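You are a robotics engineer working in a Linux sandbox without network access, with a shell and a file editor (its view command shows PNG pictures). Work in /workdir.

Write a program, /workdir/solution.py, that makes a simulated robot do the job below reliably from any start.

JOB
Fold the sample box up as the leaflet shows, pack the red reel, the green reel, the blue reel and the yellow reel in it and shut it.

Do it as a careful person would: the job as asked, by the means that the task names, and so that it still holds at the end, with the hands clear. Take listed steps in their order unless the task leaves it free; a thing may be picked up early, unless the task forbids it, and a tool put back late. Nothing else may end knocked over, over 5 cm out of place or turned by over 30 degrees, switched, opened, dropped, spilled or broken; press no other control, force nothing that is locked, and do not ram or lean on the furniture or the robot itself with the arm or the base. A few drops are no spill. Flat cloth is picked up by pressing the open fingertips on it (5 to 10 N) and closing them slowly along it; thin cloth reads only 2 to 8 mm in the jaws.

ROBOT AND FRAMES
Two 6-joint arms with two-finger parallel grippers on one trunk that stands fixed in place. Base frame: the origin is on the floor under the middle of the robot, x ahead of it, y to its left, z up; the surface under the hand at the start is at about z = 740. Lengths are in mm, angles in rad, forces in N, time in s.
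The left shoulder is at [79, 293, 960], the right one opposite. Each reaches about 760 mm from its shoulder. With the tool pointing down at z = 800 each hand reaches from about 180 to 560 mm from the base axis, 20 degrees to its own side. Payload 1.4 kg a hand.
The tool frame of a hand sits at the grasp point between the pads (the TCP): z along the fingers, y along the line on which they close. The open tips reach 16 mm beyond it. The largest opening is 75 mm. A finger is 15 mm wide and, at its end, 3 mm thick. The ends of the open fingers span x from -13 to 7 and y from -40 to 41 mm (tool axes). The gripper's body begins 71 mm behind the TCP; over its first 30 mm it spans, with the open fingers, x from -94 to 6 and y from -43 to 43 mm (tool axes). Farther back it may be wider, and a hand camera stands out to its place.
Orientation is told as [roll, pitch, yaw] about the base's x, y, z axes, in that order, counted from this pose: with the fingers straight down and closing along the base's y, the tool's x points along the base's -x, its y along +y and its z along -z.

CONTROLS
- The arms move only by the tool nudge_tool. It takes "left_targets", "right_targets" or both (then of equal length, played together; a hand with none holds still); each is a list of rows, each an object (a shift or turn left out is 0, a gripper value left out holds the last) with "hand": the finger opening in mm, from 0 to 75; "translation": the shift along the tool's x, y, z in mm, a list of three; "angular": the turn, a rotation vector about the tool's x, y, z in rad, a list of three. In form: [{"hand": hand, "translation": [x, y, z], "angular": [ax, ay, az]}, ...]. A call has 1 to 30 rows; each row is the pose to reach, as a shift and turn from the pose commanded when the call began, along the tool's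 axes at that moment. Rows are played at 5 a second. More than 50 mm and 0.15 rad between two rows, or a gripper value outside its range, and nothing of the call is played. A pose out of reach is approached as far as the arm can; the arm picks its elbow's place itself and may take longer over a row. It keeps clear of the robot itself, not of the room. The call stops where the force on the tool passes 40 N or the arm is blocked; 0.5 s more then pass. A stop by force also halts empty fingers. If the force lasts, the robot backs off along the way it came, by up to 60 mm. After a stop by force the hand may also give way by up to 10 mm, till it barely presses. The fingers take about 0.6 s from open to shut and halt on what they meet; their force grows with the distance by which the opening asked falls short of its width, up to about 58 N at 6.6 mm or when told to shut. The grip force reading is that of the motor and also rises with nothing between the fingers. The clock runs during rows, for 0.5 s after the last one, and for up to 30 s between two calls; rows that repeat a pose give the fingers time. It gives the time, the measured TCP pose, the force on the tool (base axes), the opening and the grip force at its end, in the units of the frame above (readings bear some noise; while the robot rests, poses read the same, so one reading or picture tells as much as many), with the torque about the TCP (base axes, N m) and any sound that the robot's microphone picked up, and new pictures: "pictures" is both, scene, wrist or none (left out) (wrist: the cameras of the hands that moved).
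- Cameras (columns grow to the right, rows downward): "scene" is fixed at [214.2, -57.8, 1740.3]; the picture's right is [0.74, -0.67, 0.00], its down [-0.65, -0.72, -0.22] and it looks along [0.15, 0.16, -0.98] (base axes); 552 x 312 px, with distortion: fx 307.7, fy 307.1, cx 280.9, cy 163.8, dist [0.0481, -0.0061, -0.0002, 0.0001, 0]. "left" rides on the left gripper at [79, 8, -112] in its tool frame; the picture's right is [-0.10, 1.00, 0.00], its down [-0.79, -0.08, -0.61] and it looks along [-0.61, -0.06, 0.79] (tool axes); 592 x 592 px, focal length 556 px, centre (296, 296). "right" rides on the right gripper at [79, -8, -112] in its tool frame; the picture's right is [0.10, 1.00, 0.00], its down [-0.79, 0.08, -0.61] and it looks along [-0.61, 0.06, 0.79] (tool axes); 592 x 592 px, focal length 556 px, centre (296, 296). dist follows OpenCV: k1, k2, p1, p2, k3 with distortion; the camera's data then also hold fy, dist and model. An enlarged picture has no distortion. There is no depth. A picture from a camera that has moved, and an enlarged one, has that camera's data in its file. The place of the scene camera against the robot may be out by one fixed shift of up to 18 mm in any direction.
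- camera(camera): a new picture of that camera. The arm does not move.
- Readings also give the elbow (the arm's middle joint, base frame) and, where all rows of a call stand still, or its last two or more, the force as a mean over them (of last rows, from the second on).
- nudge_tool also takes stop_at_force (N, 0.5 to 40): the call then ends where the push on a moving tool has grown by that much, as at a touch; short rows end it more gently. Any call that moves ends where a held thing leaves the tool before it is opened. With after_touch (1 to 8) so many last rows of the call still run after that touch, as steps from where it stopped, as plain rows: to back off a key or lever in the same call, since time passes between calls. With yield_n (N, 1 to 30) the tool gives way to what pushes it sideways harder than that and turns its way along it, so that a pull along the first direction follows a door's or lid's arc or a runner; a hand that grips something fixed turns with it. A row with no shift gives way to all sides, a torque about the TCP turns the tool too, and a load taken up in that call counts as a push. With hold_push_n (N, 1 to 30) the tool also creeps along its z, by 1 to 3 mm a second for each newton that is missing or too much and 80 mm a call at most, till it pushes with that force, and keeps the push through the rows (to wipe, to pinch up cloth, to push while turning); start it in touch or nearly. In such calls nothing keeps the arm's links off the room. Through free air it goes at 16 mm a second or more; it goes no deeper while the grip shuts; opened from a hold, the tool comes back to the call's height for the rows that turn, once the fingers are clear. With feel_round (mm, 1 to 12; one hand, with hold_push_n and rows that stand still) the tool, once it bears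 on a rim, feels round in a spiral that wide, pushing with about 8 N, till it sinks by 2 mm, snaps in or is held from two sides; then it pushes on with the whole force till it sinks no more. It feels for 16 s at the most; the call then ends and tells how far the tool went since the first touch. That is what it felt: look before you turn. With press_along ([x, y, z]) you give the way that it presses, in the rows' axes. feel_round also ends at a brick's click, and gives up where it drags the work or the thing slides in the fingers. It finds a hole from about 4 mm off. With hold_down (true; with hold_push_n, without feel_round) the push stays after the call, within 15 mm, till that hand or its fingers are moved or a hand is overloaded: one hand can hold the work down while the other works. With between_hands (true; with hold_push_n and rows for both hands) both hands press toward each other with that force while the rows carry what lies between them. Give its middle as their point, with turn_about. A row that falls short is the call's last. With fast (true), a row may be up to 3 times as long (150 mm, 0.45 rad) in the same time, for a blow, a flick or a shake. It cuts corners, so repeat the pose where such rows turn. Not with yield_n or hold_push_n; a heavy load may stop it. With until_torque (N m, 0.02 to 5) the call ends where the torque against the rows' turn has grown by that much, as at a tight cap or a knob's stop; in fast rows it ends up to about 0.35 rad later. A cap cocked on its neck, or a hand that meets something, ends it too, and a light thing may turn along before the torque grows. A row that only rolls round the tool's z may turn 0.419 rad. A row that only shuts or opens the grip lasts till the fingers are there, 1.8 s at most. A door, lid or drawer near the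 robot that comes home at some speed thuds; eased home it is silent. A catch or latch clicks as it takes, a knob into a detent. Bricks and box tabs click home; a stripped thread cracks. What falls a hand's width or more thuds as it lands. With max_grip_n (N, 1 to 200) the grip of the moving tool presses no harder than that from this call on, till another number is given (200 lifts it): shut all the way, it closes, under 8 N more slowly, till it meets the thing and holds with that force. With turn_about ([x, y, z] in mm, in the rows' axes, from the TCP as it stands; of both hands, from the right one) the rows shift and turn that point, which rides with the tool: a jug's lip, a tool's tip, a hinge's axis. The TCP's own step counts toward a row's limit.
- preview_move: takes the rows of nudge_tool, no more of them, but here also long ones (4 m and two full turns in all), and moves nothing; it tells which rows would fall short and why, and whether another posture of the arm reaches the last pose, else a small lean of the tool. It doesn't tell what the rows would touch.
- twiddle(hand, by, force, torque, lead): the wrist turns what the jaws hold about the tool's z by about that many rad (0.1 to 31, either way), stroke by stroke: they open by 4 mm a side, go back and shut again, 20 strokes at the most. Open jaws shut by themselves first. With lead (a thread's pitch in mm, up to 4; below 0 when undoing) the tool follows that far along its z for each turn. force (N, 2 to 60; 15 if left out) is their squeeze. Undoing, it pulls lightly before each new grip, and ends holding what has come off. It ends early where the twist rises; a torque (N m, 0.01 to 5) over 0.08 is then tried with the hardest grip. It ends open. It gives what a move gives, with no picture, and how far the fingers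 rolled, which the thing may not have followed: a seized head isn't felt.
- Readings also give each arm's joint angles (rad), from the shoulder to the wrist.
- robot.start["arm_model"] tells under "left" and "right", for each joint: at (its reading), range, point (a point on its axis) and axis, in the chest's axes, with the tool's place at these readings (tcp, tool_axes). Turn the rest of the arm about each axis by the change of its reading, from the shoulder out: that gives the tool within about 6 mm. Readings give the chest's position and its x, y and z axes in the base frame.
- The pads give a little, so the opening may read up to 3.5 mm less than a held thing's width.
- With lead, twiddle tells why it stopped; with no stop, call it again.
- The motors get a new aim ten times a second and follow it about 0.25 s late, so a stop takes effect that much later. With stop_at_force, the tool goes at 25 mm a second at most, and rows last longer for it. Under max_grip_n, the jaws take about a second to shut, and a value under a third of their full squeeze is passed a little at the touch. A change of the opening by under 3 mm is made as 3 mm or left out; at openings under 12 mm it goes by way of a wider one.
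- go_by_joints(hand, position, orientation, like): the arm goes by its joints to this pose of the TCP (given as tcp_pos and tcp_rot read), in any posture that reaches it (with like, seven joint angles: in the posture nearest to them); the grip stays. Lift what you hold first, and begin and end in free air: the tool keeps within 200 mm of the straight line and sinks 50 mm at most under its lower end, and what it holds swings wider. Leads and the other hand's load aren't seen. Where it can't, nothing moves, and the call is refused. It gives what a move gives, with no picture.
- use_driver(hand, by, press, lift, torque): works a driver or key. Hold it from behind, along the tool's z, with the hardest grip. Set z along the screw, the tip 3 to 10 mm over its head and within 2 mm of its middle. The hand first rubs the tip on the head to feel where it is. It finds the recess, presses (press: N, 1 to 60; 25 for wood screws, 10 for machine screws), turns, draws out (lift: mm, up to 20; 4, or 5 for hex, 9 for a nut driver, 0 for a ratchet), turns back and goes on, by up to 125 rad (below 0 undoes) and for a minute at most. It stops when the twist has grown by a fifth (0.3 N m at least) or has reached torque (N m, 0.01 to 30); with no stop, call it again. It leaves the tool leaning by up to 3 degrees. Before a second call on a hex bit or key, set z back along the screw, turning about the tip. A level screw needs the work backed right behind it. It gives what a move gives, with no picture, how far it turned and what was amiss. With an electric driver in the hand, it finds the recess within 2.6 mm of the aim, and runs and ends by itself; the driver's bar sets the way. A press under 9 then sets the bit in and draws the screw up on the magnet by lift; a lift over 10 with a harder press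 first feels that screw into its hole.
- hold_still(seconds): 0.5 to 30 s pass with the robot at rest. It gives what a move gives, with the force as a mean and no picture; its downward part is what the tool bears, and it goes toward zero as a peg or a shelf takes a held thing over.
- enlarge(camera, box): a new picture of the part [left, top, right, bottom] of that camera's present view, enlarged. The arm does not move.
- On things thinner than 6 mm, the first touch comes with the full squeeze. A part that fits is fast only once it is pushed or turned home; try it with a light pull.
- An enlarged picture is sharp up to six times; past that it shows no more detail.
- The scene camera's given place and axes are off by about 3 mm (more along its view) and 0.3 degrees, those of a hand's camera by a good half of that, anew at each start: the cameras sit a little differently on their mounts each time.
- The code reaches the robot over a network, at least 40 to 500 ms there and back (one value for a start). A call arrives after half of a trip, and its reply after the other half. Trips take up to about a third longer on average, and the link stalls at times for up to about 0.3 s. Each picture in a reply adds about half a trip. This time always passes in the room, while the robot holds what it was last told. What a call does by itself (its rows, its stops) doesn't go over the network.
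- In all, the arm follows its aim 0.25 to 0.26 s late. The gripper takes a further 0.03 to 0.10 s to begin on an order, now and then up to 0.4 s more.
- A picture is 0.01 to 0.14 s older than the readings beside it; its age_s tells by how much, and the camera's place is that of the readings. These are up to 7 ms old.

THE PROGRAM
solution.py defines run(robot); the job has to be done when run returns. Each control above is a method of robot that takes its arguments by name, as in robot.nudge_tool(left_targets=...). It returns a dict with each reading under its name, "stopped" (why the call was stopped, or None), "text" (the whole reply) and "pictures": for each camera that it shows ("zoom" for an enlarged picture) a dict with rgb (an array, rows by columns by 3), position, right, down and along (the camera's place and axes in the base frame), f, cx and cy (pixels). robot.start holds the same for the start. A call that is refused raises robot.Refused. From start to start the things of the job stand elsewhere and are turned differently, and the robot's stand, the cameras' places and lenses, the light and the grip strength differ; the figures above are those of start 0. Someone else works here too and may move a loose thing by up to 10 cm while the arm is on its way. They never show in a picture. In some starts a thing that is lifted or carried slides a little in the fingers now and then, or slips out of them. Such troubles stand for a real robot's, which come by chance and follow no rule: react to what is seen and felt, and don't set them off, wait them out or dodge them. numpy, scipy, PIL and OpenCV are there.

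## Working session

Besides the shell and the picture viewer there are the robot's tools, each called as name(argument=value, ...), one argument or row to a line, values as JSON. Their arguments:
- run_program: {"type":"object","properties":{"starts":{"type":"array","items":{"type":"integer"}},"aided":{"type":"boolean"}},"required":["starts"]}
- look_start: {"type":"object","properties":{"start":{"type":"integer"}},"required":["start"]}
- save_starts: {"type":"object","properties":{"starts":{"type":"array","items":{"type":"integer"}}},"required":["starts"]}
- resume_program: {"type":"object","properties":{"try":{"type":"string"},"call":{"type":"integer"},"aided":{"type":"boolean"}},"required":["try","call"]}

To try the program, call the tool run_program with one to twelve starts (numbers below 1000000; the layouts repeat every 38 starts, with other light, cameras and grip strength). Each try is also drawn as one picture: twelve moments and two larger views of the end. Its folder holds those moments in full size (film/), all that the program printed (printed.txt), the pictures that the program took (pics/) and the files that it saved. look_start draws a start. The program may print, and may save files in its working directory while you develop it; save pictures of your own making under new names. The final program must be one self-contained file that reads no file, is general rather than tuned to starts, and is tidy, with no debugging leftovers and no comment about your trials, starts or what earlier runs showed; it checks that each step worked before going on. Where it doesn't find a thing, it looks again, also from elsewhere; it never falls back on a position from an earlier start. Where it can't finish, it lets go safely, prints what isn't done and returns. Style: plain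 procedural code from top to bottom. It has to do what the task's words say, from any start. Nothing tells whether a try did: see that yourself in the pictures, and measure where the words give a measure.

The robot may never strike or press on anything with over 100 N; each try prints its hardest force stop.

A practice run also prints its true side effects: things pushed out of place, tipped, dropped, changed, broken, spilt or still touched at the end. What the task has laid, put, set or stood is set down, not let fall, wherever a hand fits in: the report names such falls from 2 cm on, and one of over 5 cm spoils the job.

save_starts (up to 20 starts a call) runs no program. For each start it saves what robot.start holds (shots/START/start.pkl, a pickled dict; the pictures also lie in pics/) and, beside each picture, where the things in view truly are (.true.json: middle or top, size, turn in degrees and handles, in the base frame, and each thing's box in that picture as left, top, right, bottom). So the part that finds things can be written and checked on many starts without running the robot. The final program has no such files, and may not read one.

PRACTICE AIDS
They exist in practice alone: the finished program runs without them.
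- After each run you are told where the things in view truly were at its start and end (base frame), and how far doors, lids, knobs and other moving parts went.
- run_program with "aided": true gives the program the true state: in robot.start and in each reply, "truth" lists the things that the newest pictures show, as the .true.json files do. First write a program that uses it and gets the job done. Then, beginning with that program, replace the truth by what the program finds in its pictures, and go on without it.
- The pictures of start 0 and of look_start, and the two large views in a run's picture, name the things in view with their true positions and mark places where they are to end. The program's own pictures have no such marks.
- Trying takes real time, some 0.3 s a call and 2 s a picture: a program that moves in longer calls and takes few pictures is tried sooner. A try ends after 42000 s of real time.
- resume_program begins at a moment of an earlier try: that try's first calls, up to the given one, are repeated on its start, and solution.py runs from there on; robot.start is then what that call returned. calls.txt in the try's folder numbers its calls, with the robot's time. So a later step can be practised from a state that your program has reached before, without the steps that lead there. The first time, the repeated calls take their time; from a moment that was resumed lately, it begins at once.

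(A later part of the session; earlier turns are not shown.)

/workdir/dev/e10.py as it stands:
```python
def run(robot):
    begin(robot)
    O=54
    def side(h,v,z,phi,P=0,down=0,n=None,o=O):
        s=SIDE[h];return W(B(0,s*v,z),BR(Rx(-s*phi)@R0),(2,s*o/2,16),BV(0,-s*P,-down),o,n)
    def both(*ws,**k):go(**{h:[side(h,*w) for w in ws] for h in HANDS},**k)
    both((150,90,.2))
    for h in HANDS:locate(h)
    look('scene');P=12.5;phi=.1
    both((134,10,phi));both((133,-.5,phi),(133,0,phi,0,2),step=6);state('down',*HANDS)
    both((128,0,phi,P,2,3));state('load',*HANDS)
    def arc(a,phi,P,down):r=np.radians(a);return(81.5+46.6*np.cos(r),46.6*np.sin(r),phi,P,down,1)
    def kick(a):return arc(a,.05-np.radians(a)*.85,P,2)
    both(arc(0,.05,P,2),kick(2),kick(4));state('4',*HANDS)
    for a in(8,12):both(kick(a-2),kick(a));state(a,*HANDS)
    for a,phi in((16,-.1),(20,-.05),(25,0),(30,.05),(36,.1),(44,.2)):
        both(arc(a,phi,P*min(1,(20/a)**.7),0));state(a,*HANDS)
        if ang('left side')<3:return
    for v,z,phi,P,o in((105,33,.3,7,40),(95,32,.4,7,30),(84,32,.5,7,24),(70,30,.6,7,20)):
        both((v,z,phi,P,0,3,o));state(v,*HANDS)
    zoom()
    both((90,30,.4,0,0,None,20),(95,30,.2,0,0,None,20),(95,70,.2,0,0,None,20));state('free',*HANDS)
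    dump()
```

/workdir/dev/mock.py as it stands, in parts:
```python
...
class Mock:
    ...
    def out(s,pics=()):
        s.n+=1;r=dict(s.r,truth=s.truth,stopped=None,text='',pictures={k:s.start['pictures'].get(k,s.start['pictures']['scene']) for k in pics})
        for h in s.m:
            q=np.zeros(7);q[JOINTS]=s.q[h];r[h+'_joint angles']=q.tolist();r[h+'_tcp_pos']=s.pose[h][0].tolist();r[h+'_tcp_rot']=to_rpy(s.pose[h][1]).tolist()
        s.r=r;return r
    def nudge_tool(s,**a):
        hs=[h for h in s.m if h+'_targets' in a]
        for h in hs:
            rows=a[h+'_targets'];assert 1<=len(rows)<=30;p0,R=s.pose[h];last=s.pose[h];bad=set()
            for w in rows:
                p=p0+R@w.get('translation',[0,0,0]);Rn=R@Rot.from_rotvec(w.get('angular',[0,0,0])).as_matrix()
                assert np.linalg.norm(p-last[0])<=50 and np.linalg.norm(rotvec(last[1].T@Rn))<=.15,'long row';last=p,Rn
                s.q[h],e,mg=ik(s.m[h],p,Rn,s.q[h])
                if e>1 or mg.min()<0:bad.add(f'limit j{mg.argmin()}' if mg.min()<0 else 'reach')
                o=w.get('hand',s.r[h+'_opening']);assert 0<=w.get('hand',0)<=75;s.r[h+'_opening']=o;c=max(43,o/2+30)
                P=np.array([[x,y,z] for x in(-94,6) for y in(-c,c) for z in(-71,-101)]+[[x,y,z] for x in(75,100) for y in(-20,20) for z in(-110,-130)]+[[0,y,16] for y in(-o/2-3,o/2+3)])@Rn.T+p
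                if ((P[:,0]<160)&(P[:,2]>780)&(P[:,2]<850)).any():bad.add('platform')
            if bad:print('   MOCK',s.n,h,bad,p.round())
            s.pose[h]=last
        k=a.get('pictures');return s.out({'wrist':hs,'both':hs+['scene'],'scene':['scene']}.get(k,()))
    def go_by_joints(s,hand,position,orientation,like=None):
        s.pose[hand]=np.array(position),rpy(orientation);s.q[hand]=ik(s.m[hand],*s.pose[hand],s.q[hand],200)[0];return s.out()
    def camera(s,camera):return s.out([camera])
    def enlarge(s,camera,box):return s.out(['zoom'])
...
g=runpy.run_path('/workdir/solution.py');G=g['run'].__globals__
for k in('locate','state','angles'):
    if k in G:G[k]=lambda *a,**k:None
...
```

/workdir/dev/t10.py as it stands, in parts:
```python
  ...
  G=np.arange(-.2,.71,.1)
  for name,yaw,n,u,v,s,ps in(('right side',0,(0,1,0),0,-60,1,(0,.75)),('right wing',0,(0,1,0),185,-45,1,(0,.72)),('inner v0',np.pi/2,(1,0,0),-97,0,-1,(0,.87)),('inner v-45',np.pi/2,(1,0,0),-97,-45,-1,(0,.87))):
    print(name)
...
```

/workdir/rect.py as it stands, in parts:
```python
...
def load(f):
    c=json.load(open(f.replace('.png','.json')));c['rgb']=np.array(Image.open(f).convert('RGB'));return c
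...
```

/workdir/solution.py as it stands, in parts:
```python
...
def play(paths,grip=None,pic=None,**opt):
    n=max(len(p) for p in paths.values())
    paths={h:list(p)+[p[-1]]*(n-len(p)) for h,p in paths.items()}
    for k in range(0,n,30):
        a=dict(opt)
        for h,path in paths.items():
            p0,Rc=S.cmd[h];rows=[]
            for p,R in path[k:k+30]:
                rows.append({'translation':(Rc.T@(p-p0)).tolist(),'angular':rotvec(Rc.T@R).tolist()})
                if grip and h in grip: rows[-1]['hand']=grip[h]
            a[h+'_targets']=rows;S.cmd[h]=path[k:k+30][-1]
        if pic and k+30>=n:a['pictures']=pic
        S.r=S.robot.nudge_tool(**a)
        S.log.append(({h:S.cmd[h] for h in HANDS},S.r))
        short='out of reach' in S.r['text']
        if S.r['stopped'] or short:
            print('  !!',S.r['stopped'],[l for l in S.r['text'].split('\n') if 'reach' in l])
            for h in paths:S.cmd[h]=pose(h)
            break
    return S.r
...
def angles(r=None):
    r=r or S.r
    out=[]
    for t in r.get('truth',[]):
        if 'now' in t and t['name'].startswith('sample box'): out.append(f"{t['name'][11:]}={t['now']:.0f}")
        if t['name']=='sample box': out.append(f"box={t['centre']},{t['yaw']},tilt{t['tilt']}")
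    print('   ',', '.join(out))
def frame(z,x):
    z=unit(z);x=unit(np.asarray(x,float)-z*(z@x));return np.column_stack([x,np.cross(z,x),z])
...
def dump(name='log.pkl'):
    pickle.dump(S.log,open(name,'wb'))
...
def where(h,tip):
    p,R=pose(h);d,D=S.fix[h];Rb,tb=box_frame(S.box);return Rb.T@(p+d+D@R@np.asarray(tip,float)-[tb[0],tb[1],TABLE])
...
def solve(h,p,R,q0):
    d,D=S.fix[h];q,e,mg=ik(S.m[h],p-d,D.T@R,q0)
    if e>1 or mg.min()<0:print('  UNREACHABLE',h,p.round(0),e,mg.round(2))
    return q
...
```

```bash
cd /workdir; mkdir -p src ck; cat > src/a_arm.py <<'E'
"""Folds a roll-front mailer from its flat blank, packs four reels in it and shuts it.

Lengths are in mm.  The box frame has its origin on the table under the middle of the box's
floor, u towards the lid, v to the left and z up.
"""
from types import SimpleNamespace

import cv2
import numpy as np
from scipy.optimize import least_squares
from scipy.spatial.transform import Rotation

TABLE = 740.0
HANDS = ('left', 'right')
SIDE = {'left': 1, 'right': -1}
HAND_ON = {1: 'left', -1: 'right'}
X, Y, UP = np.eye(3)

now = SimpleNamespace(robot=None, reply=None, box=None, folds={}, arms={}, views=[], sounds='')


class Trouble(Exception):
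    """A step did not go as planned."""


# ---------------------------------------------------------------- kinematics

JOINTS = [0, 1, 3, 4, 5, 6]                                  # the joints that move
STIFFNESS = np.array([80, 80, 80, 10, 10, 10.0])             # N m / rad
FRICTION = np.array([4, 13, 11, 10, 8, 8.0]) / 1000          # rad by which a joint trails its aim
PLAY = np.array([2.4, 0, 0, 0, 0, 0]) / 1000                 # backlash behind the encoders, rad
FLEX = 0.1                                                   # give behind the encoders, as a share of the motor's
# An arm's errors: joint zeros, shift and turn of its foot, shift and turn of its camera.
ERROR_SPREAD = np.array([.01, .03, .03, .06, .03, .03, 8, 4, 3, .012, .02, .025, 1.3, 1.3, 1.3, .003, .003, .003])


def turn(axis, angle):
    x, y, z = axis
    cross = np.array([[0, -z, y], [z, 0, -x], [-y, x, 0]])
    return np.eye(3) + np.sin(angle) * cross + (1 - np.cos(angle)) * cross @ cross


def matrix(rotvec):
    return Rotation.from_rotvec(rotvec).as_matrix()


def vector(rotation):
    return Rotation.from_matrix(rotation).as_rotvec()


DOWN = np.diag([-1.0, 1.0, -1.0])


def facing(heading, lean=0.0):
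    """Tool axes with the camera looking along the heading and the fingers leaning that way."""
    return turn(UP, heading) @ turn(Y, -lean) @ DOWN


def forward(arm, q):
    """Nominal tool position, tool axes and Jacobian at the joint angles q."""
    R, shift, points, axes = np.eye(3), np.zeros(3), [], []
    for point, axis, angle in zip(arm.points, arm.axes, q - arm.zero):
        points.append(R @ point + shift)
        axes.append(R @ axis)
        step = turn(axis, angle)
        shift, R = shift + R @ (point - step @ point), R @ step
    p, axes = R @ arm.tcp + shift, np.array(axes)
    return p, R @ arm.tool, np.vstack([np.cross(axes, p - np.array(points)).T, axes.T])


def inverse(arm, p, R, q):
    """Joint angles near q that put the tool at a true pose, and how far they miss it."""
    foot, tilt = arm.points[0], matrix(arm.error[9:12])
    p, R = foot + tilt.T @ (p - foot - arm.error[6:9]), tilt.T @ R
    weight = np.array([1, 1, 1, 200, 200, 200.0])
    for _ in range(60):
        at, axes, J = forward(arm, q)
        miss = np.r_[p - at, vector(R @ axes.T)] * weight
        if np.abs(miss).max() < .05:
            break
        J = J * weight[:, None]
        step = np.linalg.solve(J.T @ J + 25 * np.eye(6), J.T @ miss)
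        q = q + step * min(1, .4 / np.abs(step).max())
    return q, np.abs(miss).max()


def true_pose(arm, q, error=None):
    """Tool pose at the true joint angles q, with the foot where it really stands."""
    error = arm.error if error is None else error
    p, R, _ = forward(arm, q)
    foot, tilt = arm.points[0], matrix(error[9:12])
    return foot + error[6:9] + tilt @ (p - foot), tilt @ R


def joints_read(hand):
    return np.array(now.reply[hand + '_joint angles'])[JOINTS]


def joints_unflexed(hand):
    """The joint readings, less the give that the encoders do not see."""
    arm, q = now.arms[hand], joints_read(hand)
    return q - FLEX * (arm.aim - q) - PLAY * arm.trail / FRICTION


def tool_pose(hand):
    arm = now.arms[hand]
    return true_pose(arm, joints_unflexed(hand) + arm.error[:6])


def opening(hand):
    return now.reply[hand + '_opening']


# ---------------------------------------------------------------- motion

def call(control, **arguments):
    try:
        reply = getattr(now.robot, control)(**arguments)
    except now.robot.Refused as refusal:
        raise Trouble(f'{control} was refused: {refusal}')
    if 'left_tcp_pos' in reply:
        now.reply = reply
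    now.sounds += ' '.join(line for line in reply['text'].split('\n') if 'sound' in line)
    return reply


def way(at, axes, tip=(0, 0, 0), push=(0, 0, 0), jaw=None, rows=None):
    """A waypoint: the tool point `tip` is to be at `at` and to push with the force `push`."""
    return dict(at=np.array(at, float), axes=axes, tip=np.array(tip, float), push=np.array(push, float), jaw=jaw, rows=rows)


def anchor(hand):
    """Makes the arm's present pose its commanded one, so that the next rows start from a known pose."""
    arm = now.arms[hand]
    position, orientation = now.reply[hand + '_tcp_pos'], now.reply[hand + '_tcp_rot']
    arm.aim, arm.trail = joints_read(hand), np.zeros(6)
    call('go_by_joints', hand=hand, position=list(position), orientation=list(orientation))
    arm.sent = np.array(position), Rotation.from_euler('xyz', orientation).as_matrix() @ DOWN
    arm.q = arm.aim + arm.error[:6]
    arm.goal = way(*true_pose(arm, arm.q))


def set_up(robot):
    now.robot, now.reply = robot, robot.start
    chest = np.array(robot.start['chest position'])
    for hand in HANDS:
        model = robot.start['arm_model'][hand]
        axes = np.array(model['axis'])[JOINTS]
        now.arms[hand] = SimpleNamespace(
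            zero=np.array(model['at'])[JOINTS], limits=np.array(model['range'])[JOINTS],
            points=np.array(model['point'])[JOINTS] + chest, axes=axes / np.linalg.norm(axes, axis=1)[:, None],
            tcp=np.array(model['tcp']) + chest, tool=Rotation.from_matrix(np.array(model['tool_axes']).T).as_matrix(),
            error=np.zeros(18))
        anchor(hand)


def between(start, end, step, angle, least=1):
    """Poses from just after `start` up to `end`, at most a step and an angle apart."""
    swing = vector(start[1].T @ end[1])
    n = int(max(least, np.ceil(np.linalg.norm(end[0] - start[0]) / step), np.ceil(np.linalg.norm(swing) / angle)))
    return [(start[0] + (end[0] - start[0]) * i / n, start[1] @ matrix(swing * i / n)) for i in range(1, n + 1)]


def filled_in(hand, ways, step):
    """One waypoint for each row of the path through `ways`."""
    last, rows = now.arms[hand].goal, []
    for w in ways:
        if w['jaw'] is None:
            w = dict(w, jaw=last['jaw'])
        jaw = opening(hand) if last['jaw'] is None else last['jaw']
        start = last['at'] + last['axes'] @ (w['tip'] - last['tip']), last['axes']
        poses = between(start, (w['at'], w['axes']), step, .11, w['rows'] or max(1, np.linalg.norm(w['push'] - last['push']) // 6))
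        for i, (at, axes) in enumerate(poses, 1):
            share = i / len(poses)
            rows.append(way(at, axes, w['tip'], last['push'] + (w['push'] - last['push']) * share,
                            None if w['jaw'] is None else jaw + (w['jaw'] - jaw) * share))
        last = w
    return rows


def aims(hand, rows):
    """For each row the joints' aim, led by their friction and by the give that its push needs."""
    arm = now.arms[hand]
    q, trail, out = arm.q, arm.trail, []
    for row in rows:
        reached, miss = inverse(arm, row['at'] - row['axes'] @ row['tip'], row['axes'], q)
        q, trail = reached, np.clip(trail + 3 * (reached - q), -FRICTION, FRICTION)
        _, R, J = forward(arm, q)
        torque = J.T @ np.r_[row['push'], np.cross(R @ row['tip'], row['push'])] / 1000
        aim = q - arm.error[:6] + (1 + FLEX) * (trail + torque / STIFFNESS) + PLAY * trail / FRICTION
        room = np.minimum(aim - arm.limits[:, 0], arm.limits[:, 1] - aim).min()
        out.append(SimpleNamespace(q=q, trail=trail, aim=aim, goal=row, room=room if miss < 1 else -1, pose=forward(arm, aim)[:2]))
    return out


def move(step=30, settle=1, options=None, **paths):
    """Moves the named hands through their waypoints together."""
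    rows = {hand: filled_in(hand, ways if isinstance(ways, list) else [ways], step) for hand, ways in paths.items()}
    count = max(map(len, rows.values())) + settle
    plans = {hand: aims(hand, r + r[-1:] * (count - len(r))) for hand, r in rows.items()}
    for hand, plan in plans.items():
        if min(row.room for row in plan) < 0:
            raise Trouble(f'the {hand} hand cannot reach {min(plan, key=lambda row: row.room).goal["at"].round()}')
    fine = {hand: [] for hand in plans}
    for i in range(count):
        last = {hand: fine[hand][-1][0] if i else now.arms[hand].sent for hand in plans}
        parts = max(len(between(last[hand], plan[i].pose, 48, .145)) for hand, plan in plans.items())
        for hand, plan in plans.items():
            fine[hand] += [(pose, plan[i]) for pose in between(last[hand], plan[i].pose, 48, .145, parts)]
    for first in range(0, len(next(iter(fine.values()))), 30):
        play({hand: path[first:first + 30] for hand, path in fine.items()}, options or {})


def play(paths, options):
    targets = {}
    for hand, path in paths.items():
        start, axes = now.arms[hand].sent
        targets[hand + '_targets'] = [
            dict(translation=(axes.T @ (p - start)).tolist(), angular=vector(axes.T @ R).tolist(),
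                 **({} if row.goal['jaw'] is None else {'hand': float(np.clip(row.goal['jaw'], 0, 75))}))
            for (p, R), row in path]
    reply = call('nudge_tool', **targets, **options)
    for hand, path in paths.items():
        arm = now.arms[hand]
        arm.sent, row = path[-1]
        arm.q, arm.trail, arm.aim, arm.goal = row.q, row.trail, row.aim, row.goal
    if reply['stopped'] or 'out of reach' in reply['text']:
        raise Trouble(f"a move was cut short: {reply['stopped'] or 'out of reach'}")


def travel(hand, goal, height=870):
    """Waypoints up, across in joint space and down to the goal."""
    arm = now.arms[hand]
    ends = []
    for w in arm.goal, goal:
        p = w['at'] - w['axes'] @ w['tip']
        ends.append((np.array([p[0], p[1], max(p[2], height)]), w['axes']))
    start = inverse(arm, *ends[0], arm.q)[0]
    end = posture(hand, *ends[1])
    shares = np.linspace(0, 1, int(np.abs(end - start).max() / .15) + 2)
    ways = [way(*true_pose(arm, start + (end - start) * share)) for share in shares]
    for w in ways[1:]:
        w['at'][2] = max(w['at'][2], height)
    ways[-1]['jaw'] = goal['jaw']
    return ways + [goal]


def posture(hand, p, R):
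    """The elbow-up joint angles for a pose, with the wrist rolled the short way."""
    arm = now.arms[hand]
    reach = p - arm.points[0]
    azimuth = np.arctan2(reach[1], reach[0])
    heading = np.arctan2(-R[0, 1], R[1, 1])
    roll = (heading - azimuth + np.pi) % (2 * np.pi) - np.pi
    return inverse(arm, p, R, np.array([-azimuth, .6, 1.7, 1., 1.57, roll]))[0]


def park(*hands):
    for hand in hands:
        move(**{hand: travel(hand, way([250, SIDE[hand] * 300, 930], facing(0), jaw=75))})


def in_box(u, v, z):
    """A point of the box frame in the base frame."""
    return turn(UP, now.box[2]) @ [u, v, z] + [now.box[0], now.box[1], TABLE]


def with_box(axes):
    """Axes or a direction of the box frame in the base frame."""
    return turn(UP, now.box[2]) @ axes

E
cat > src/b_eye.py <<'E'

# ---------------------------------------------------------------- the blank

CARD = 2.8


def both_sides(cuts):
    return cuts + [[(u, -v) for u, v in reversed(cut)] for cut in cuts]


# Panel: its parent, a point and the axis of its crease, and its cut edges (card on the left hand).
PANELS = {
    'base': (None, (0, 0), (1, 0), both_sides([[(-67, 26.3), (-67, 62.7), (-62.1, 62.7), (-62.1, 26.3), (-67, 26.3)]])),
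    'front': ('base', (-71.6, 0), (0, 1), both_sides([[(-76, 81.8), (-119, 81.8)]])),
    'top': ('front', (-119.7, 0), (0, 1), both_sides([[(-120, 78.2), (-126, 78.2)]])),
    'inner': ('top', (-126.4, 0), (0, 1), both_sides([[(-127, 78.2), (-170.7, 75.3), (-170.7, 61), (-173.9, 59.5),
                                                       (-173.9, 28.5), (-170.7, 27), (-170.7, 0)]])),
    'back': ('base', (71.5, 0), (0, -1), both_sides([[(119, 80.8), (72, 80.8)]])),
    'lid': ('back', (119.6, 0), (0, -1), both_sides([[(250.7, 76.8), (244, 76.8)]])),
    'tuck': ('lid', (250.7, 0), (0, -1), both_sides([[(290.2, 0), (290.2, 60.3), (251, 71.5)]])),
    'left side': ('base', (0, 81.5), (1, 0), [[(67.7, 128.1), (-67.7, 128.1)]]),
    'left front ear': ('left side', (-68.2, 0), (0, 1), [[(-68.5, 126.4), (-107, 126.4), (-127, 116.2), (-127, 83.9), (-68.5, 83.9)]]),
    'left back ear': ('left side', (68.2, 0), (0, -1), [[(68.5, 84.1), (122.6, 84.1), (122.6, 117), (103.5, 126.4), (68.5, 126.4)]]),
    'left wing': ('lid', (0, 76.9), (1, 0), [[(243.5, 77.5), (229, 115.8), (168.5, 115.8), (155, 108.5), (139.5, 98),
                                              (131, 90), (126.5, 83), (125, 77.5)]]),
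}
PANELS.update({
    name.replace('left', 'right'): (parent.replace('left', 'right'), (at[0], -at[1]), (-axis[0], axis[1]), both_sides(cuts)[1:])
    for name, (parent, at, axis, cuts) in PANELS.items() if 'left' in name})


def panel_pose(name, folds):
    """Turn and shift that take a panel's middle plane from the flat blank to its folded place."""
    parent, at, axis, _ = PANELS[name]
    if parent is None:
        return np.eye(3), UP * CARD / 2
    R, shift = panel_pose(parent, folds)
    hinge, fold = np.array([*at, 0]), turn([*axis, 0], np.radians(folds.get(name, 0)))
    return R @ fold, shift + R @ (hinge - fold @ hinge)


def flat_edges(names, step=3):
    """Points along the upper cut edges of flat panels, and the edges' outward normals."""
    points, along = [], []
    for cut in (cut for name in names for cut in PANELS[name][3]):
        for a, b in zip(cut, cut[1:]):
            a, b = np.array([*a, CARD]), np.array([*b, CARD])
            length = np.linalg.norm(b - a)
            n = max(1, int(length / step))
            points += [a + (b - a) * (i + .5) / n for i in range(n)]
            along += [(b - a) / length] * n
    return np.array(points), np.cross(along, UP)


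def placed(points, box):
    return points @ turn(UP, box[2]).T + [box[0], box[1], TABLE]


# ---------------------------------------------------------------- pictures

def shoot(hand):
    """A hand camera's picture, with what is needed to tell where it was taken from."""
    view = dict(call('camera', camera=hand)['pictures'][hand], hand=hand, q=joints_unflexed(hand))
    p, R, _ = forward(now.arms[hand], joints_read(hand))
    axes = Rotation.from_matrix(np.column_stack([view['right'], view['down'], view['along']])).as_matrix()
    view['mount'] = R.T @ (view['position'] - p), R.T @ axes
    return view


def camera_pose(view, error=None):
    arm = now.arms[view['hand']]
    error = arm.error if error is None else error
    p, R = true_pose(arm, view['q'] + error[:6], error)
    return p + R @ (view['mount'][0] + error[12:15]), R @ matrix(error[15:18]) @ view['mount'][1]


def project(view, pose, points):
    d = (points - pose[0]) @ pose[1]
    return view['f'] * d[..., :2] / np.maximum(d[..., 2:], 1) + [view['cx'] - .5, view['cy'] - .5]


def edge_maps(view, blur):
    """Slopes of brightness and of hue, where the picture shows card or table top, and that mask."""
    rgb = np.asarray(view['rgb']).astype(np.float32)
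    bright = np.log(cv2.GaussianBlur(rgb, (0, 0), blur) + 8)[..., 1]
    hue = np.log(cv2.GaussianBlur(rgb, (0, 0), max(blur, 1.5)) + 8) @ np.float32([1, -1.45, .45])
    r, g, b = cv2.split(cv2.GaussianBlur(rgb, (0, 0), 1))
    warm = ((r > 1.15 * b) & (g > 55) & (r > .98 * g)).astype(np.uint8)
    warm = cv2.morphologyEx(warm, cv2.MORPH_CLOSE, cv2.getStructuringElement(cv2.MORPH_ELLIPSE, (19, 19)))
    warm = cv2.erode(warm, np.ones((7, 7)), borderValue=0).astype(np.float32)
    slopes = [cv2.Sobel(image, cv2.CV_32F, dx, 1 - dx) * gain / 8 * warm
              for image, gain in ((bright, blur / .03), (hue, max(blur, 1.5) / .012)) for dx in (1, 0)]
    return np.stack(slopes, -1), warm


def pixel_edges(view, pose, points, normals):
    """Edge points in the picture, and their outward normals there."""
    pixels = project(view, pose, points)
    along = project(view, pose, points + np.cross(UP, normals)) - pixels
    across = np.stack([along[:, 1], -along[:, 0]], -1) / (np.linalg.norm(along, axis=1, keepdims=True) + 1e-9)
    return pixels, across * np.sign(((project(view, pose, points + normals) - pixels) * across).sum(1))[:, None]


def edge_score(slopes, across):
    bright = -(slopes[..., 0] * across[..., 0] + slopes[..., 1] * across[..., 1])
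    hue = -(slopes[..., 2] * across[..., 0] + slopes[..., 3] * across[..., 1])
    return bright / (1 + np.abs(bright) / 2) + .6 * hue / (1 + np.abs(hue))


def sample(image, pixels):
    return cv2.remap(image, pixels[..., 0].astype(np.float32), pixels[..., 1].astype(np.float32), cv2.INTER_LINEAR)


def nudged(pose, change):
    return pose[0] + change[:3], pose[1] @ matrix(change[3:])


def coarse_match(view, pose, points, normals, span):
    """The camera pose, turned so that the blank's outline falls best on the picture's edges."""
    slopes, _ = edge_maps(view, 2.5)
    height, width = slopes.shape[:2]
    dx, dy = (grid.reshape(-1, 1) for grid in np.meshgrid(*[np.arange(-span, span + 1, 3)] * 2))
    best = -np.inf, pose
    for roll in np.radians(np.arange(-6, 6.1, 1.5)):
        rolled = nudged(pose, np.array([0, 0, 0, 0, 0, roll]))
        pixels, across = pixel_edges(view, rolled, points[::2], normals[::2])
        x, y = ((pixels - [view['cx'], view['cy']]) / view['f']).T.clip(-1, 1)
        columns = (pixels[:, 0] + dx * (1 + x * x) + dy * x * y + .5).clip(0, width - 1).astype(int)
        rows = (pixels[:, 1] + dy * (1 + y * y) + dx * x * y + .5).clip(0, height - 1).astype(int)
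        scores = edge_score(slopes[rows, columns], across).sum(1)
        k = scores.argmax()
        if scores[k] > best[0]:
            best = scores[k], nudged(rolled, np.array([0, 0, 0, dy[k, 0], -dx[k, 0], 0]) / view['f'])
    return best[1]


def match_outline(view, names, span=70):
    """Pairs the flat panels' edge points with edges in the picture; None if too few of them agree."""
    outline, normals = flat_edges(names)
    points, normals = placed(outline, now.box), normals @ turn(UP, now.box[2]).T
    start = coarse_match(view, camera_pose(view), points, normals, span)
    change, spread = np.zeros(6), np.array([10, 10, 10, .05, .05, .05])
    maps = {blur: edge_maps(view, blur) for blur in (1, 2)}
    for reach in 14, 10, 7, 5, 3, 2.5:
        slopes, warm = maps[2 if reach > 6 else 1]
        pixels, across = pixel_edges(view, nudged(start, change), points, normals)
        offsets = np.arange(-reach, reach + .01, .5)
        scores = edge_score(sample(slopes, pixels[:, None] + offsets[:, None] * across[:, None]), across[:, None])
        k = (scores * (1 - .3 * (offsets / reach) ** 2)).argmax(1)
        strength, seen = scores.max(1).clip(0, 1), sample(warm, pixels[:, None])[:, 0] > .9
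        use = seen & (strength > .35) & (k > 0) & (k < len(offsets) - 1)
        if use.sum() < 30:
            return None
        match = SimpleNamespace(view=view, points=outline[use], across=across[use], weight=strength[use],
                                pixels=(pixels + offsets[k, None] * across)[use])
        change = least_squares(lambda c: np.r_[misfit(match, nudged(start, c), now.box), c / spread], change,
                               loss='soft_l1' if reach > 6 else 'cauchy', f_scale=reach / 4, x_scale=spread).x
    agree = (np.abs(misfit(match, nudged(start, change), now.box) / match.weight) < 1.5).sum()
    note('match', view['hand'], agree, seen.sum())
    return match if agree > 50 and agree > .6 * seen.sum() else None


def misfit(match, pose, box):
    pixels = project(match.view, pose, placed(match.points, box))
    return ((pixels - match.pixels) * match.across).sum(1) * match.weight


def fit_errors(matches, box):
    """Fits both arms' errors and the blank's place to all the pictures of the blank."""
    spread = np.r_[ERROR_SPREAD, ERROR_SPREAD, BOX_SPREAD]

    def residuals(x):
        errors = {'left': x[:18], 'right': x[18:36]}
        return np.concatenate([misfit(m, camera_pose(m.view, errors[m.view['hand']]), box + x[36:]) for m in matches] + [x / spread * 3])

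    def loss(z):
        soft = np.arange(len(z)) < len(z) - len(spread)
        root = np.where(soft, np.sqrt(1 + z), 1)
        return np.array([np.where(soft, 2 * (root - 1), z), 1 / root, np.where(soft, -.5 / root ** 3, 0)])

    start = np.r_[now.arms['left'].error, now.arms['right'].error, now.box - box]
    x = least_squares(residuals, start, loss=loss, f_scale=1.5, x_scale=spread, ftol=1e-4).x
    now.box = box + x[36:]
    for hand, error in zip(HANDS, (x[:18], x[18:36])):
        arm = now.arms[hand]
        arm.q, arm.error = arm.q + error[:6] - arm.error[:6], error
        arm.goal = way(*true_pose(arm, arm.q), jaw=arm.goal['jaw'])
    return [float(np.median(np.abs(misfit(m, camera_pose(m.view), now.box) / m.weight))) for m in matches]


BOX_SPREAD = np.array([15, 15, .05])
# Where a left hand's camera studies the blank from: u, v, z, heading, lean and sideways roll.
STUDY = [(-10, 30, 120, 0, 0, 0), (0, 130, 110, -1.5, 0, 0), (120, 110, 80, -1.5, .2, 0), (60, -20, 70, 0, .2, -.55),
         (10, 90, 70, -.3, .1, .45), (20, -30, 110, .7, .1, 0), (30, 120, 100, -2.2, .1, 0)]


def calibrate():
    """Looks at the flat blank from several sides with each hand and fits the arms' errors to that."""
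    matches, box = [], now.box
    for hand in HANDS:
        s = SIDE[hand]
        for u, v, z, heading, lean, roll in STUDY:
            axes = with_box(turn(X, s * roll) @ facing(s * heading, lean))
            move(settle=2, **{hand: travel(hand, way(in_box(u, s * v, z), axes, jaw=75), 800)})
            match = match_outline(shoot(hand), PANELS)
            if match:
                matches.append(match)
                fits = fit_errors(matches, box)
        park(hand)
    note('fits', np.round(fits, 2), now.box, *[(a.error * np.where(ERROR_SPREAD < 1, 1000, 1)).round(0).astype(int).tolist() for a in now.arms.values()])
    return matches


def relocate(hand, names, span=40):
    """Updates the box's place from the flat panels in a hand camera's picture."""
    match = match_outline(shoot(hand), names, span)
    if not match:
        raise Trouble('the box is not where it should be')
    pose = camera_pose(match.view)
    spread = np.array([.5, .5, .5, .002, .002, .002])
    fit = least_squares(lambda x: np.r_[misfit(match, nudged(pose, x[3:]), now.box + x[:3]), 3 * x[3:] / spread], np.zeros(9),
                        loss='soft_l1', f_scale=1.5, x_scale=np.r_[1, 1, .005, spread])
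    now.box = now.box + fit.x[:3]
    note('box', now.box[:2].round(1), np.degrees(now.box[2]).round(1))

E
cat > src/y_aid.py <<'E'

# ================================================================ development aids
import pickle, os, time
np.set_printoptions(precision=2, suppress=True, linewidth=190)
NAMES = {'inner wall': 'inner', 'wall top': 'top', 'front wall': 'front', 'back wall': 'back', 'left lid wing': 'left wing', 'right lid wing': 'right wing'}
_call = call
now.count = 0; now.truth = []; now.shots = []
MOCK = bool(os.environ.get('MOCK'))
def call(control, **a):
    r = _call(control, **a); now.count += 1
    if r.get('truth'): now.truth = r['truth']
    if r.get('stopped') or 'out of reach' in r['text']: print('   TEXT', [l for l in r['text'].split('\n') if not l.startswith(('left_', 'right_', 'chest'))])
    return r
def note(*a):
    if not MOCK: print('  .', *a)
def true_box():
    for t in now.truth:
        if t['name'] == 'sample box': return np.array([t['centre'][0], t['centre'][1], np.radians((t['yaw'] + 180) % 180 - 90)])
    return now.box
def true_folds():
    out = {}
    for t in now.truth:
        if 'now' in t and t['name'].startswith('sample box '):
            n = t['name'][11:]; out['tuck' if 'tuck' in n else NAMES.get(n, n)] = t['now']
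    return out
def scene(): call('camera', camera='scene')
def zoom(u=0, v=0, size=200):
    c = call('camera', camera='scene')['pictures']['scene']; d = (in_box(u, v, 20) - c['position']) @ np.column_stack([c['right'], c['down'], c['along']])
    x, y = c['f'] * d[:2] / d[2] + [c['cx'], c['cy']]; k = size * c['f'] / d[2]
    return call('enlarge', camera='scene', box=[int(max(0, x - k * 1.3)), int(max(0, y - k * .75)), int(x + k * 1.3), int(y + k * .75)])['pictures']['zoom']
def state(tag, *hands, look=True):
    if MOCK: return
    if look: scene()
    s = f'{tag} #{now.count}'
    for h in hands:
        w = now.arms[h].goal; p, R = tool_pose(h)
        s += f" {h[0]} e{(turn(UP, now.box[2]).T @ (p + R @ w['tip'] - w['at'])).round().astype(int).tolist()} F{np.round(now.reply[h + '_force']).astype(int).tolist()} o{opening(h)} g{now.reply[h + '_grasp_force']:.0f}".replace(', ', ',')
    b = [t for t in now.truth if t['name'] == 'sample box']
    if b: s += f" | {b[0]['centre'][0]:.0f},{b[0]['centre'][1]:.0f},{b[0]['centre'][2]:.0f} y{b[0]['yaw'] + 90:.0f} t{b[0]['tilt']}"
    s += ' ' + ' '.join((''.join(w[0] for w in n.split()) if ' ' in n else n) + f'={a:.0f}' for n, a in true_folds().items() if abs(a) > 1.5)
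    print(s, now.sounds); now.sounds = ''
def save(name):
    if MOCK: return
    print('CHECKPOINT', name, 'call', now.count)
    pickle.dump({k: v for k, v in vars(now).items() if k not in ('robot', 'shots')}, open(f'/workdir/ck/{name}.pkl', 'wb'))
def restore(robot, name):
    vars(now).update(pickle.load(open(f'/workdir/ck/{name}.pkl', 'rb'))); now.robot = robot
    if MOCK: robot.adopt(now)
    elif abs(robot.start['t'] - now.reply['t']) > .3: print('RESUME MISMATCH', robot.start['t'], now.reply['t'])
if MOCK:
    match_outline = lambda *a: True
    fit_errors = lambda *a: []
    relocate = lambda *a, **k: None
E
cat > b.sh <<'E'
#!/bin/bash
# usage: b.sh experiment [mock start]
cd /workdir; cat src/a_arm.py src/b_eye.py src/c_*.py src/y_aid.py src/$1.py > solution.py
MOCK=1 python3 dev/mock.py ${2:-18} 2>&1 | tail -${3:-12}
E
chmod +x b.sh; python3 - <<'E'
s=open('/workdir/dev/mock.py').read()
s=s.replace("    def camera(s,camera):return s.out([camera])","""    def adopt(s,now):
        s.r=dict(now.reply);s.truth=now.truth
        for h,a in now.arms.items():
            s.pose[h]=a.sent;s.q[h]=a.aim.copy();s.m[h]=dict(at=a.zero,lim=a.limits,pt=a.points,ax=a.axes,p=a.tcp,R=a.tool)
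    def camera(s,camera):return s.out([camera])""")
s=s.replace("for k in('locate','state','angles'):","for k in():")
open('/workdir/dev/mock.py','w').write(s)
E
cat > src/c_steps.py <<'E'

# ---------------------------------------------------------------- steps

TIP = (4, 0, 16)


def drag_blank(goal):
    """Slides the flat blank to a place under two pressing fingertips."""
    hand = 'left' if now.box[1] + goal[1] > 0 else 'right'

    def at(z, push=0):
        return way(in_box(20, 0, z), with_box(facing(0, .25)), TIP, -UP * push, 75)

    move(**{hand: travel(hand, at(25))})
    move(step=8, **{hand: [at(2), at(2, 7)]})
    state('press', hand)
    now.box = np.array(goal)
    move(step=10, **{hand: at(2, 7)})
    state('dragged', hand)
    move(**{hand: [at(2), at(60)]})
    return hand

E
cat > src/e1.py <<'E'
def run(robot):
    global BOX_SPREAD
    set_up(robot); park(*HANDS); scene(); now.box = true_box()
    goal = [min(now.box[0], 335), 0, 0]
    drag_blank(goal); state('free'); now.box = true_box()
    BOX_SPREAD = np.array([.3, .3, .01])
    m = calibrate()
    if not MOCK: pickle.dump((m, now.arms, now.box), open('matches.pkl', 'wb'))
    save('cal%d' % robot.start['left_tcp_pos'][0])
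E
./b.sh e1 3; ./b.sh e1 7
```

```text
Traceback (most recent call last):
  File "/workdir/dev/mock.py", line 46, in <module>
    m=Mock(int(sys.argv[1]));g['run'](m);print('mock ok',m.n,'calls')
                             ~~~~~~~~^^^
  File "/workdir/solution.py", line 578, in run
    m = calibrate()
  File "/workdir/solution.py", line 475, in calibrate
    move(settle=2, **{hand: travel(hand, way(in_box(u, s * v, z), axes, jaw=75), 800)})
    ~~~~^^^^^^^^^^^^^^^^^^^^^^^^^^^^^^^^^^^^^^^^^^^^^^^^^^^^^^^^^^^^^^^^^^^^^^^^^^^^^^^
  File "/workdir/solution.py", line 203, in move
    raise Trouble(f'the {hand} hand cannot reach {min(plan, key=lambda row: row.room).goal["at"].round()}')
<run_path>.Trouble: the left hand cannot reach [567.  97. 820.]
Traceback (most recent call last):
  File "/workdir/dev/mock.py", line 46, in <module>
    m=Mock(int(sys.argv[1]));g['run'](m);print('mock ok',m.n,'calls')
                             ~~~~~~~~^^^
  File "/workdir/solution.py", line 578, in run
    m = calibrate()
  File "/workdir/solution.py", line 475, in calibrate
    move(settle=2, **{hand: travel(hand, way(in_box(u, s * v, z), axes, jaw=75), 800)})
    ~~~~^^^^^^^^^^^^^^^^^^^^^^^^^^^^^^^^^^^^^^^^^^^^^^^^^^^^^^^^^^^^^^^^^^^^^^^^^^^^^^^
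  File "/workdir/solution.py", line 203, in move
    raise Trouble(f'the {hand} hand cannot reach {min(plan, key=lambda row: row.room).goal["at"].round()}')
<run_path>.Trouble: the right hand cannot reach [ 336. -141.  840.]
```

```bash
cd /workdir; python3 - <<'E'
s=open('src/y_aid.py').read()
s=s.replace("def true_box():\n","def true_box():\n    if MOCK and now.box is not None: return now.box\n")
s+='''
_aims = aims
now.room = 9
def aims(hand, rows):
    out = _aims(hand, rows); w = min(out, key=lambda r: r.room)
    if MOCK and w.room < .04: print('   room', hand, now.count, round(w.room, 3), w.goal['at'].round(), w.aim)
    return out
'''
open('src/y_aid.py','w').write(s)
E
./b.sh e1 3 30| grep -v '^ *[~^]'| grep -v File; ./b.sh e1 7 30 | grep room
```

```text
   room right 37 -2.643 [ 365. -120.  840.] [0.6  0.41 1.88 0.84 1.46 4.7 ]
Traceback (most recent call last):
<run_path>.Trouble: the right hand cannot reach [ 365. -120.  840.]
   room right 37 -2.693 [ 336. -120.  840.] [0.65 0.33 1.99 0.8  1.46 4.75]
    raise Trouble(f'the {hand} hand cannot reach {min(plan, key=lambda row: row.room).goal["at"].round()}')
```

```bash
cd /workdir; python3 - <<'E'
s=open('src/a_arm.py').read()
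s=s.replace("    return inverse(arm, p, R, np.array([-azimuth, .6, 1.7, 1., 1.57, roll]))[0]","    sense = np.sign(arm.axes[0][2])\n    return inverse(arm, p, R, np.array([sense * azimuth, .6, 1.7, 1, 1.57, -sense * roll]))[0]")
open('src/a_arm.py','w').write(s)
E
sed -i 's/| tail -${3:-12}/| grep -v -e "^ *[~^]" -e "^  File" -e Traceback | tail -${3:-8}/' b.sh; ./b.sh e1 3; ./b.sh e1 7
```

```text
mock ok 41 calls
mock ok 41 calls
```

run_program(
  starts=[3],
  aided=true,
)

```text
start 3: the program ran to its end; ended at 112 s after 44 calls; force stops 0; side effects: none; picture: runs/036_start3/film.png
truly, at the start (base frame, mm): sample box middle [421.0, 24.0, 741.0], turned -106.0 degrees; reel middle [497.0, 382.0, 754.0], turned -3.0 degrees; sample box inside top [423.0, 24.0, 743.0], turned -106.0 degrees; reel middle [502.0, 472.0, 754.0], turned -3.0 degrees; reel middle [479.0, -225.0, 754.0], turned -111.0 degrees; reel middle [563.0, -257.0, 754.0], turned -111.0 degrees; sample box right front ear middle [298.0, -50.0, 741.0], turned to -0.0 degrees (shut 90.0, open 0.0); sample box right side middle [392.0, -77.0, 741.0], turned to -0.0 degrees (shut 90.0, open 0.0); sample box left front ear middle [357.0, 153.0, 741.0], turned to -0.0 degrees (shut 90.0, open 0.0); sample box front wall middle [329.0, 51.0, 741.0], turned to -0.0 degrees (shut 90.0, open 0.0); sample box right back ear middle [483.0, -104.0, 741.0], turned to 0.0 degrees (shut 90.0, open 0.0); sample box wall top middle [303.0, 59.0, 741.0], turned to -0.0 degrees (shut 90.0, open 0.0); sample box inner wall middle [277.0, 66.0, 741.0], turned to 0.0 degrees (shut 90.0, open 0.0); sample box left side middle [451.0, 126.0, 741.0], turned to -0.0 degrees (shut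 90.0, open 0.0); sample box back wall middle [513.0, -3.0, 741.0], turned to -0.0 degrees (shut 90.0, open 0.0); second sample tray middle [521.0, -241.0, 746.0], turned -111.0 degrees
truly, at the end (base frame, mm): sample box middle [360.0, 8.0, 742.0], turned -100.0 degrees; reel middle [497.0, 382.0, 754.0], turned -3.0 degrees; sample box inside top [362.0, 8.0, 743.0], turned -100.0 degrees; reel middle [502.0, 472.0, 754.0], turned -3.0 degrees; reel middle [479.0, -225.0, 754.0], turned -111.0 degrees; reel middle [563.0, -257.0, 754.0], turned -111.0 degrees; sample box left front ear middle [282.0, 128.0, 742.0], turned to 0.0 degrees (shut 90.0, open 0.0); sample box right front ear middle [247.0, -80.0, 742.0], turned to 0.0 degrees (shut 90.0, open 0.0); sample box right side middle [343.0, -96.0, 742.0], turned to 0.0 degrees (shut 90.0, open 0.0); sample box left side middle [378.0, 112.0, 742.0], turned to 0.0 degrees (shut 90.0, open 0.0); sample box right back ear middle [437.0, -112.0, 742.0], turned to 0.3 degrees (shut 90.0, open 0.0); sample box inner wall middle [212.0, 33.0, 742.0], turned to 0.0 degrees (shut 90.0, open 0.0); sample box wall top middle [239.0, 29.0, 742.0], turned to 0.0 degrees (shut 90.0, open 0.0); second sample tray middle [521.0, -241.0, 746.0], turned -111.0 degrees; sample box front wall middle [266.0, 24.0, 742.0], turned to 0.0 degrees (shut 90.0, open 0.0); first sample tray middle [500.0, 427.0, 746.0], turned -3.0 degrees
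truly, parts that move: sample box right front ear turns from 90 (shut) to 0 (open) degrees: -0 at the start, -0 to -0 on the way, 0 at the end; sample box right side turns from 90 (shut) to 0 (open) degrees: -0 at the start, -0 to -0 on the way, 0 at the end; sample box left front ear turns from 90 (shut) to 0 (open) degrees: -0 at the start, -0 to -0 on the way, 0 at the end; sample box front wall turns from 90 (shut) to 0 (open) degrees: -0 at the start, -0 to -0 on the way, 0 at the end; sample box right back ear turns from 90 (shut) to 0 (open) degrees: 0 at the start, 0 to 0.3 on the way, 0.3 at the end; sample box wall top turns from 90 (shut) to 0 (open) degrees: -0 at the start, -0 to -0 on the way, 0 at the end; sample box inner wall turns from 90 (shut) to 0 (open) degrees: 0 at the start, 0 to 0 on the way, 0 at the end; sample box left side turns from 90 (shut) to 0 (open) degrees: -0 at the start, -0 to -0 on the way, 0 at the end
press #8 l e[1,1,3] F[-2,1,11] o74.9 g0 | 421,24,741 y-16 t0  
dragged #10 l e[25,3,2] F[6,-2,4] o75.0 g0 | 362,9,741 y-10 t0  
free #12 | 360,8,742 y-10 t0  
  . match left 154 274
  . match left 278 301
  . match left 210 237
  . match left 136 157
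  . match left 138 138
  . match left 174 211
  . match left 220 252
  . match right 161 170
  . match right 246 286
  . match right 134 224
  . match right 124 152
  . match right 129 131
  . match right 167 222
  . match right 213 283
  . fits [0.39 0.45 0.45 0.57 0.61 0.38 0.63 0.5  0.63 0.79 0.49 0.28] [360.01   7.98  -0.18] [0, 18, -14, -56, 0, 5, -16, 2, -2, -11, -3, -1, -3, 0, 0, -3, 0, 0] [-1, 5, 2, 43, 1, 10, 6, 1, -4, -4, 0, -6, -2, 0, -3, 1, -4, 0]
CHECKPOINT cal314 call 44
```

```bash
cd /workdir; cat > src/c_steps.py <<'E'

# ---------------------------------------------------------------- steps

TIP = (4, 0, 16)


def flat_panels():
    def flat(name):
        return name is None or abs(now.folds.get(name, 0)) < 3 and flat(PANELS[name][0])
    return [name for name in PANELS if flat(name)]


def drag_blank(goal):
    """Slides the flat blank to a place under two pressing fingertips."""
    hand = 'left' if now.box[1] + goal[1] > 0 else 'right'

    def at(z, push=0):
        return way(in_box(20, 0, z), with_box(facing(0, .25)), TIP, -UP * push, 75)

    move(**{hand: travel(hand, at(25))})
    move(step=8, **{hand: [at(2), at(2, 7)]})
    state('press', hand)
    now.box = np.array(goal)
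    move(step=10, **{hand: at(2, 7)})
    state('dragged', hand)
    move(**{hand: [at(2), at(60)]})
    return hand


def flap(name, hand, hinge, inward, length, heading, lean):
    inward = np.array([*inward, 0.0])
    axes = facing(heading, lean)
    return SimpleNamespace(name=name, hand=hand, hinge=np.array([*hinge, CARD]), inward=inward, length=length,
                           axes=axes, sense=np.sign(axes[:, 1] @ inward))


def astride(f, finger, across, z, roll, gap, push=0, jaw=None, rows=None):
    """The open hand astride a crease, with its inner (1) or outer (-1) fingertip or their middle (0)
    so far inside the crease and over the card, rolled inwards."""
    return way(in_box(*(f.hinge + f.inward * across + UP * z)), with_box(turn(np.cross(UP, f.inward), roll) @ f.axes),
               (4, finger * f.sense * (gap / 2 + 1.5), 16), -UP * push, gap if jaw is None else jaw, rows)


def break_crease(f, upto=50, push=27):
    """One fingertip holds the blank down while the other takes the flap by its edge and lifts it."""
    hand, out = f.hand, -f.length - 5
    move(options=dict(max_grip_n=12), **{hand: astride(f, -1, out, 10, -.05, 74)})
    move(step=6, **{hand: [astride(f, -1, out, -CARD - .5, -.05, 74), astride(f, -1, out, -CARD, -.05, 74, 3),
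                           astride(f, 0, out + 38.5, -1.4, -.026, 74, 14)]})
    state('down', hand, look=False)
    now.arms[hand].goal['jaw'] = 0
    move(**{hand: astride(f, 0, out + 40.5, -1.4, -.026, 74, push, 0, 4)})
    state('closed', hand)
    inside = opening(hand) + 1.5 - f.length
    ways = []
    for angle in np.radians(np.arange(0, upto + 1, 2.5)):
        y, z = inside + f.length * np.cos(angle), f.length * np.sin(angle) - 1.4
        roll = np.arctan2(z, y) + .01
        ways.append(astride(f, 1, inside, 0, roll, np.hypot(y, z) - 1.5, push, 0, 1))
    move(**{hand: ways})
    state('rolled', hand)
    gap = now.arms[hand].goal['jaw'] = opening(hand)
    move(**{hand: [astride(f, 1, inside, 0, roll, gap, rows=3), astride(f, 1, inside, 8, roll, 75), astride(f, 0, -10, 60, 0, 74)]})


def fold_over(f, upto, push=18, most=.7):
    """With the inner fingertip on the blank, rolls and shuts the hand so that the outer one lays the flap over."""
    hand, start = f.hand, np.radians(now.folds[f.name])
    inside = 75.5 - 5 - f.length * np.cos(start)
    move(options=dict(max_grip_n=9), **{hand: astride(f, 1, inside, 35, .03, 74)})
    move(step=8, **{hand: [astride(f, 1, inside, 0, .03, 74), astride(f, 1, inside, 0, .03, 74, push)]})
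    state('down2', hand, look=False)
    ways = []
    for angle in np.linspace(start, np.radians(upto), 28):
        y, z = inside - 1.5 + f.length * np.cos(angle), f.length * np.sin(angle) - 1.4
        roll = min(most, .03 + np.arctan2(z, y) - np.arcsin((f.length * np.sin(start) - 1.4) / max(np.hypot(y, z), 40)))
        roll = max(roll, ways[-1][0] if ways else 0)
        if angle < np.pi / 2 + roll:
            gap = y * np.cos(roll) + z * np.sin(roll) + 1.4 * np.sin(angle - roll) - 3 * min(1, np.pi / 2 + roll - angle)
        else:
            gap = ((inside - 1.5) * np.sin(angle) + 1.4 + 2.4 * np.cos(angle)) / np.sin(angle - roll)
        ways.append((roll, gap, np.degrees(angle)))
    for i, part in enumerate([ways[:1], ways[1:8], ways[8:15], ways[15:22], ways[22:]]):
        move(settle=2, options=dict(max_grip_n=9 if i < 3 else 30), **{hand: [astride(f, 1, inside, 0, roll, gap, push, rows=1) for roll, gap, _ in part]})
        state('want %.0f %.0f' % (part[-1][2], part[-1][1]), hand)
    roll, gap, _ = ways[-1]
    move(**{hand: [astride(f, 1, inside, 0, roll, 60, 8, rows=5), astride(f, 1, inside, 3, roll, 75, rows=2), astride(f, 1, inside + 10, 45, roll, 75),
                   astride(f, 0, 0, 70, 0, 74)]})


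def raise_flap(f, upto):
    hand = f.hand
    move(settle=2, **{hand: travel(hand, astride(f, 0, -10, 75, 0, 74), 840)})
    relocate(hand, flat_panels())
    break_crease(f)
    state('broken', hand); now.folds = true_folds() if not MOCK else dict(now.folds, **{f.name: 25})
    relocate(hand, flat_panels())
    save('b_' + f.name.replace(' ', '_'))
    fold_over(f, upto)
    state('folded', hand); now.folds = true_folds() if not MOCK else dict(now.folds, **{f.name: 80})

E
cat > src/e2.py <<'E'
def run(robot):
    restore(robot, 'cal314')
    raise_flap(flap('left side', 'right', (10, 81.5), (0, -1), 46.6, 0, .35), 145)
    raise_flap(flap('right side', 'right', (10, -81.5), (0, 1), 46.6, 0, .3), 145)
    park('right'); zoom(); save('sides')
E
./b.sh e2 3
```

```text
   room right 48 -1 [388. 106. 742.] [0.98 1.63 0.4  1.28 1.89 1.14]
    m=Mock(int(sys.argv[1]));g['run'](m);print('mock ok',m.n,'calls')
    raise_flap(flap('left side', 'right', (10, 81.5), (0, -1), 46.6, 0, .35), 145)
    break_crease(f)
    move(**{hand: ways})
    raise Trouble(f'the {hand} hand cannot reach {min(plan, key=lambda row: row.room).goal["at"].round()}')
<run_path>.Trouble: the right hand cannot reach [388. 106. 742.]
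```

```bash
cd /workdir; python3 - <<'E'
s=open('/workdir/dev/mock.py').read()
s=s.replace("s.r[h+'_opening']=o;","o=69 if o==0 and s.r[h+'_opening']>=66 and p[2]<765 else o;s.r[h+'_opening']=o;")
open('/workdir/dev/mock.py','w').write(s)
E
./b.sh e2 3
```

```text
   room right 71 -0.025 [362. -36. 788.] [0.88 1.07 0.92 1.56 2.16 1.08]
    m=Mock(int(sys.argv[1]));g['run'](m);print('mock ok',m.n,'calls')
    raise_flap(flap('right side', 'right', (10, -81.5), (0, 1), 46.6, 0, .3), 145)
    fold_over(f, upto)
    move(**{hand: [astride(f, 1, inside, 0, roll, 60, 8, rows=5), astride(f, 1, inside, 3, roll, 75, rows=2), astride(f, 1, inside + 10, 45, roll, 75),
                   astride(f, 0, 0, 70, 0, 74)]})
    raise Trouble(f'the {hand} hand cannot reach {min(plan, key=lambda row: row.room).goal["at"].round()}')
<run_path>.Trouble: the right hand cannot reach [362. -36. 788.]
```

```bash
cd /workdir; sed -i 's/astride(f, 1, inside + 10, 45, roll, 75),/astride(f, 1, inside + 3, 25, roll - .15, 75),/' src/c_steps.py; sed -i 's/46.6, 0, .3), 145/46.6, 0, .4), 145/' src/e2.py; ./b.sh e2 3
```

```text
   MOCK 4 right {'platform'} [273. -39. 671.]
   MOCK 17 right {'platform'} [ 274. -130.  712.]
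   MOCK 18 right {'platform'} [327. -42. 695.]
mock ok 31 calls
```

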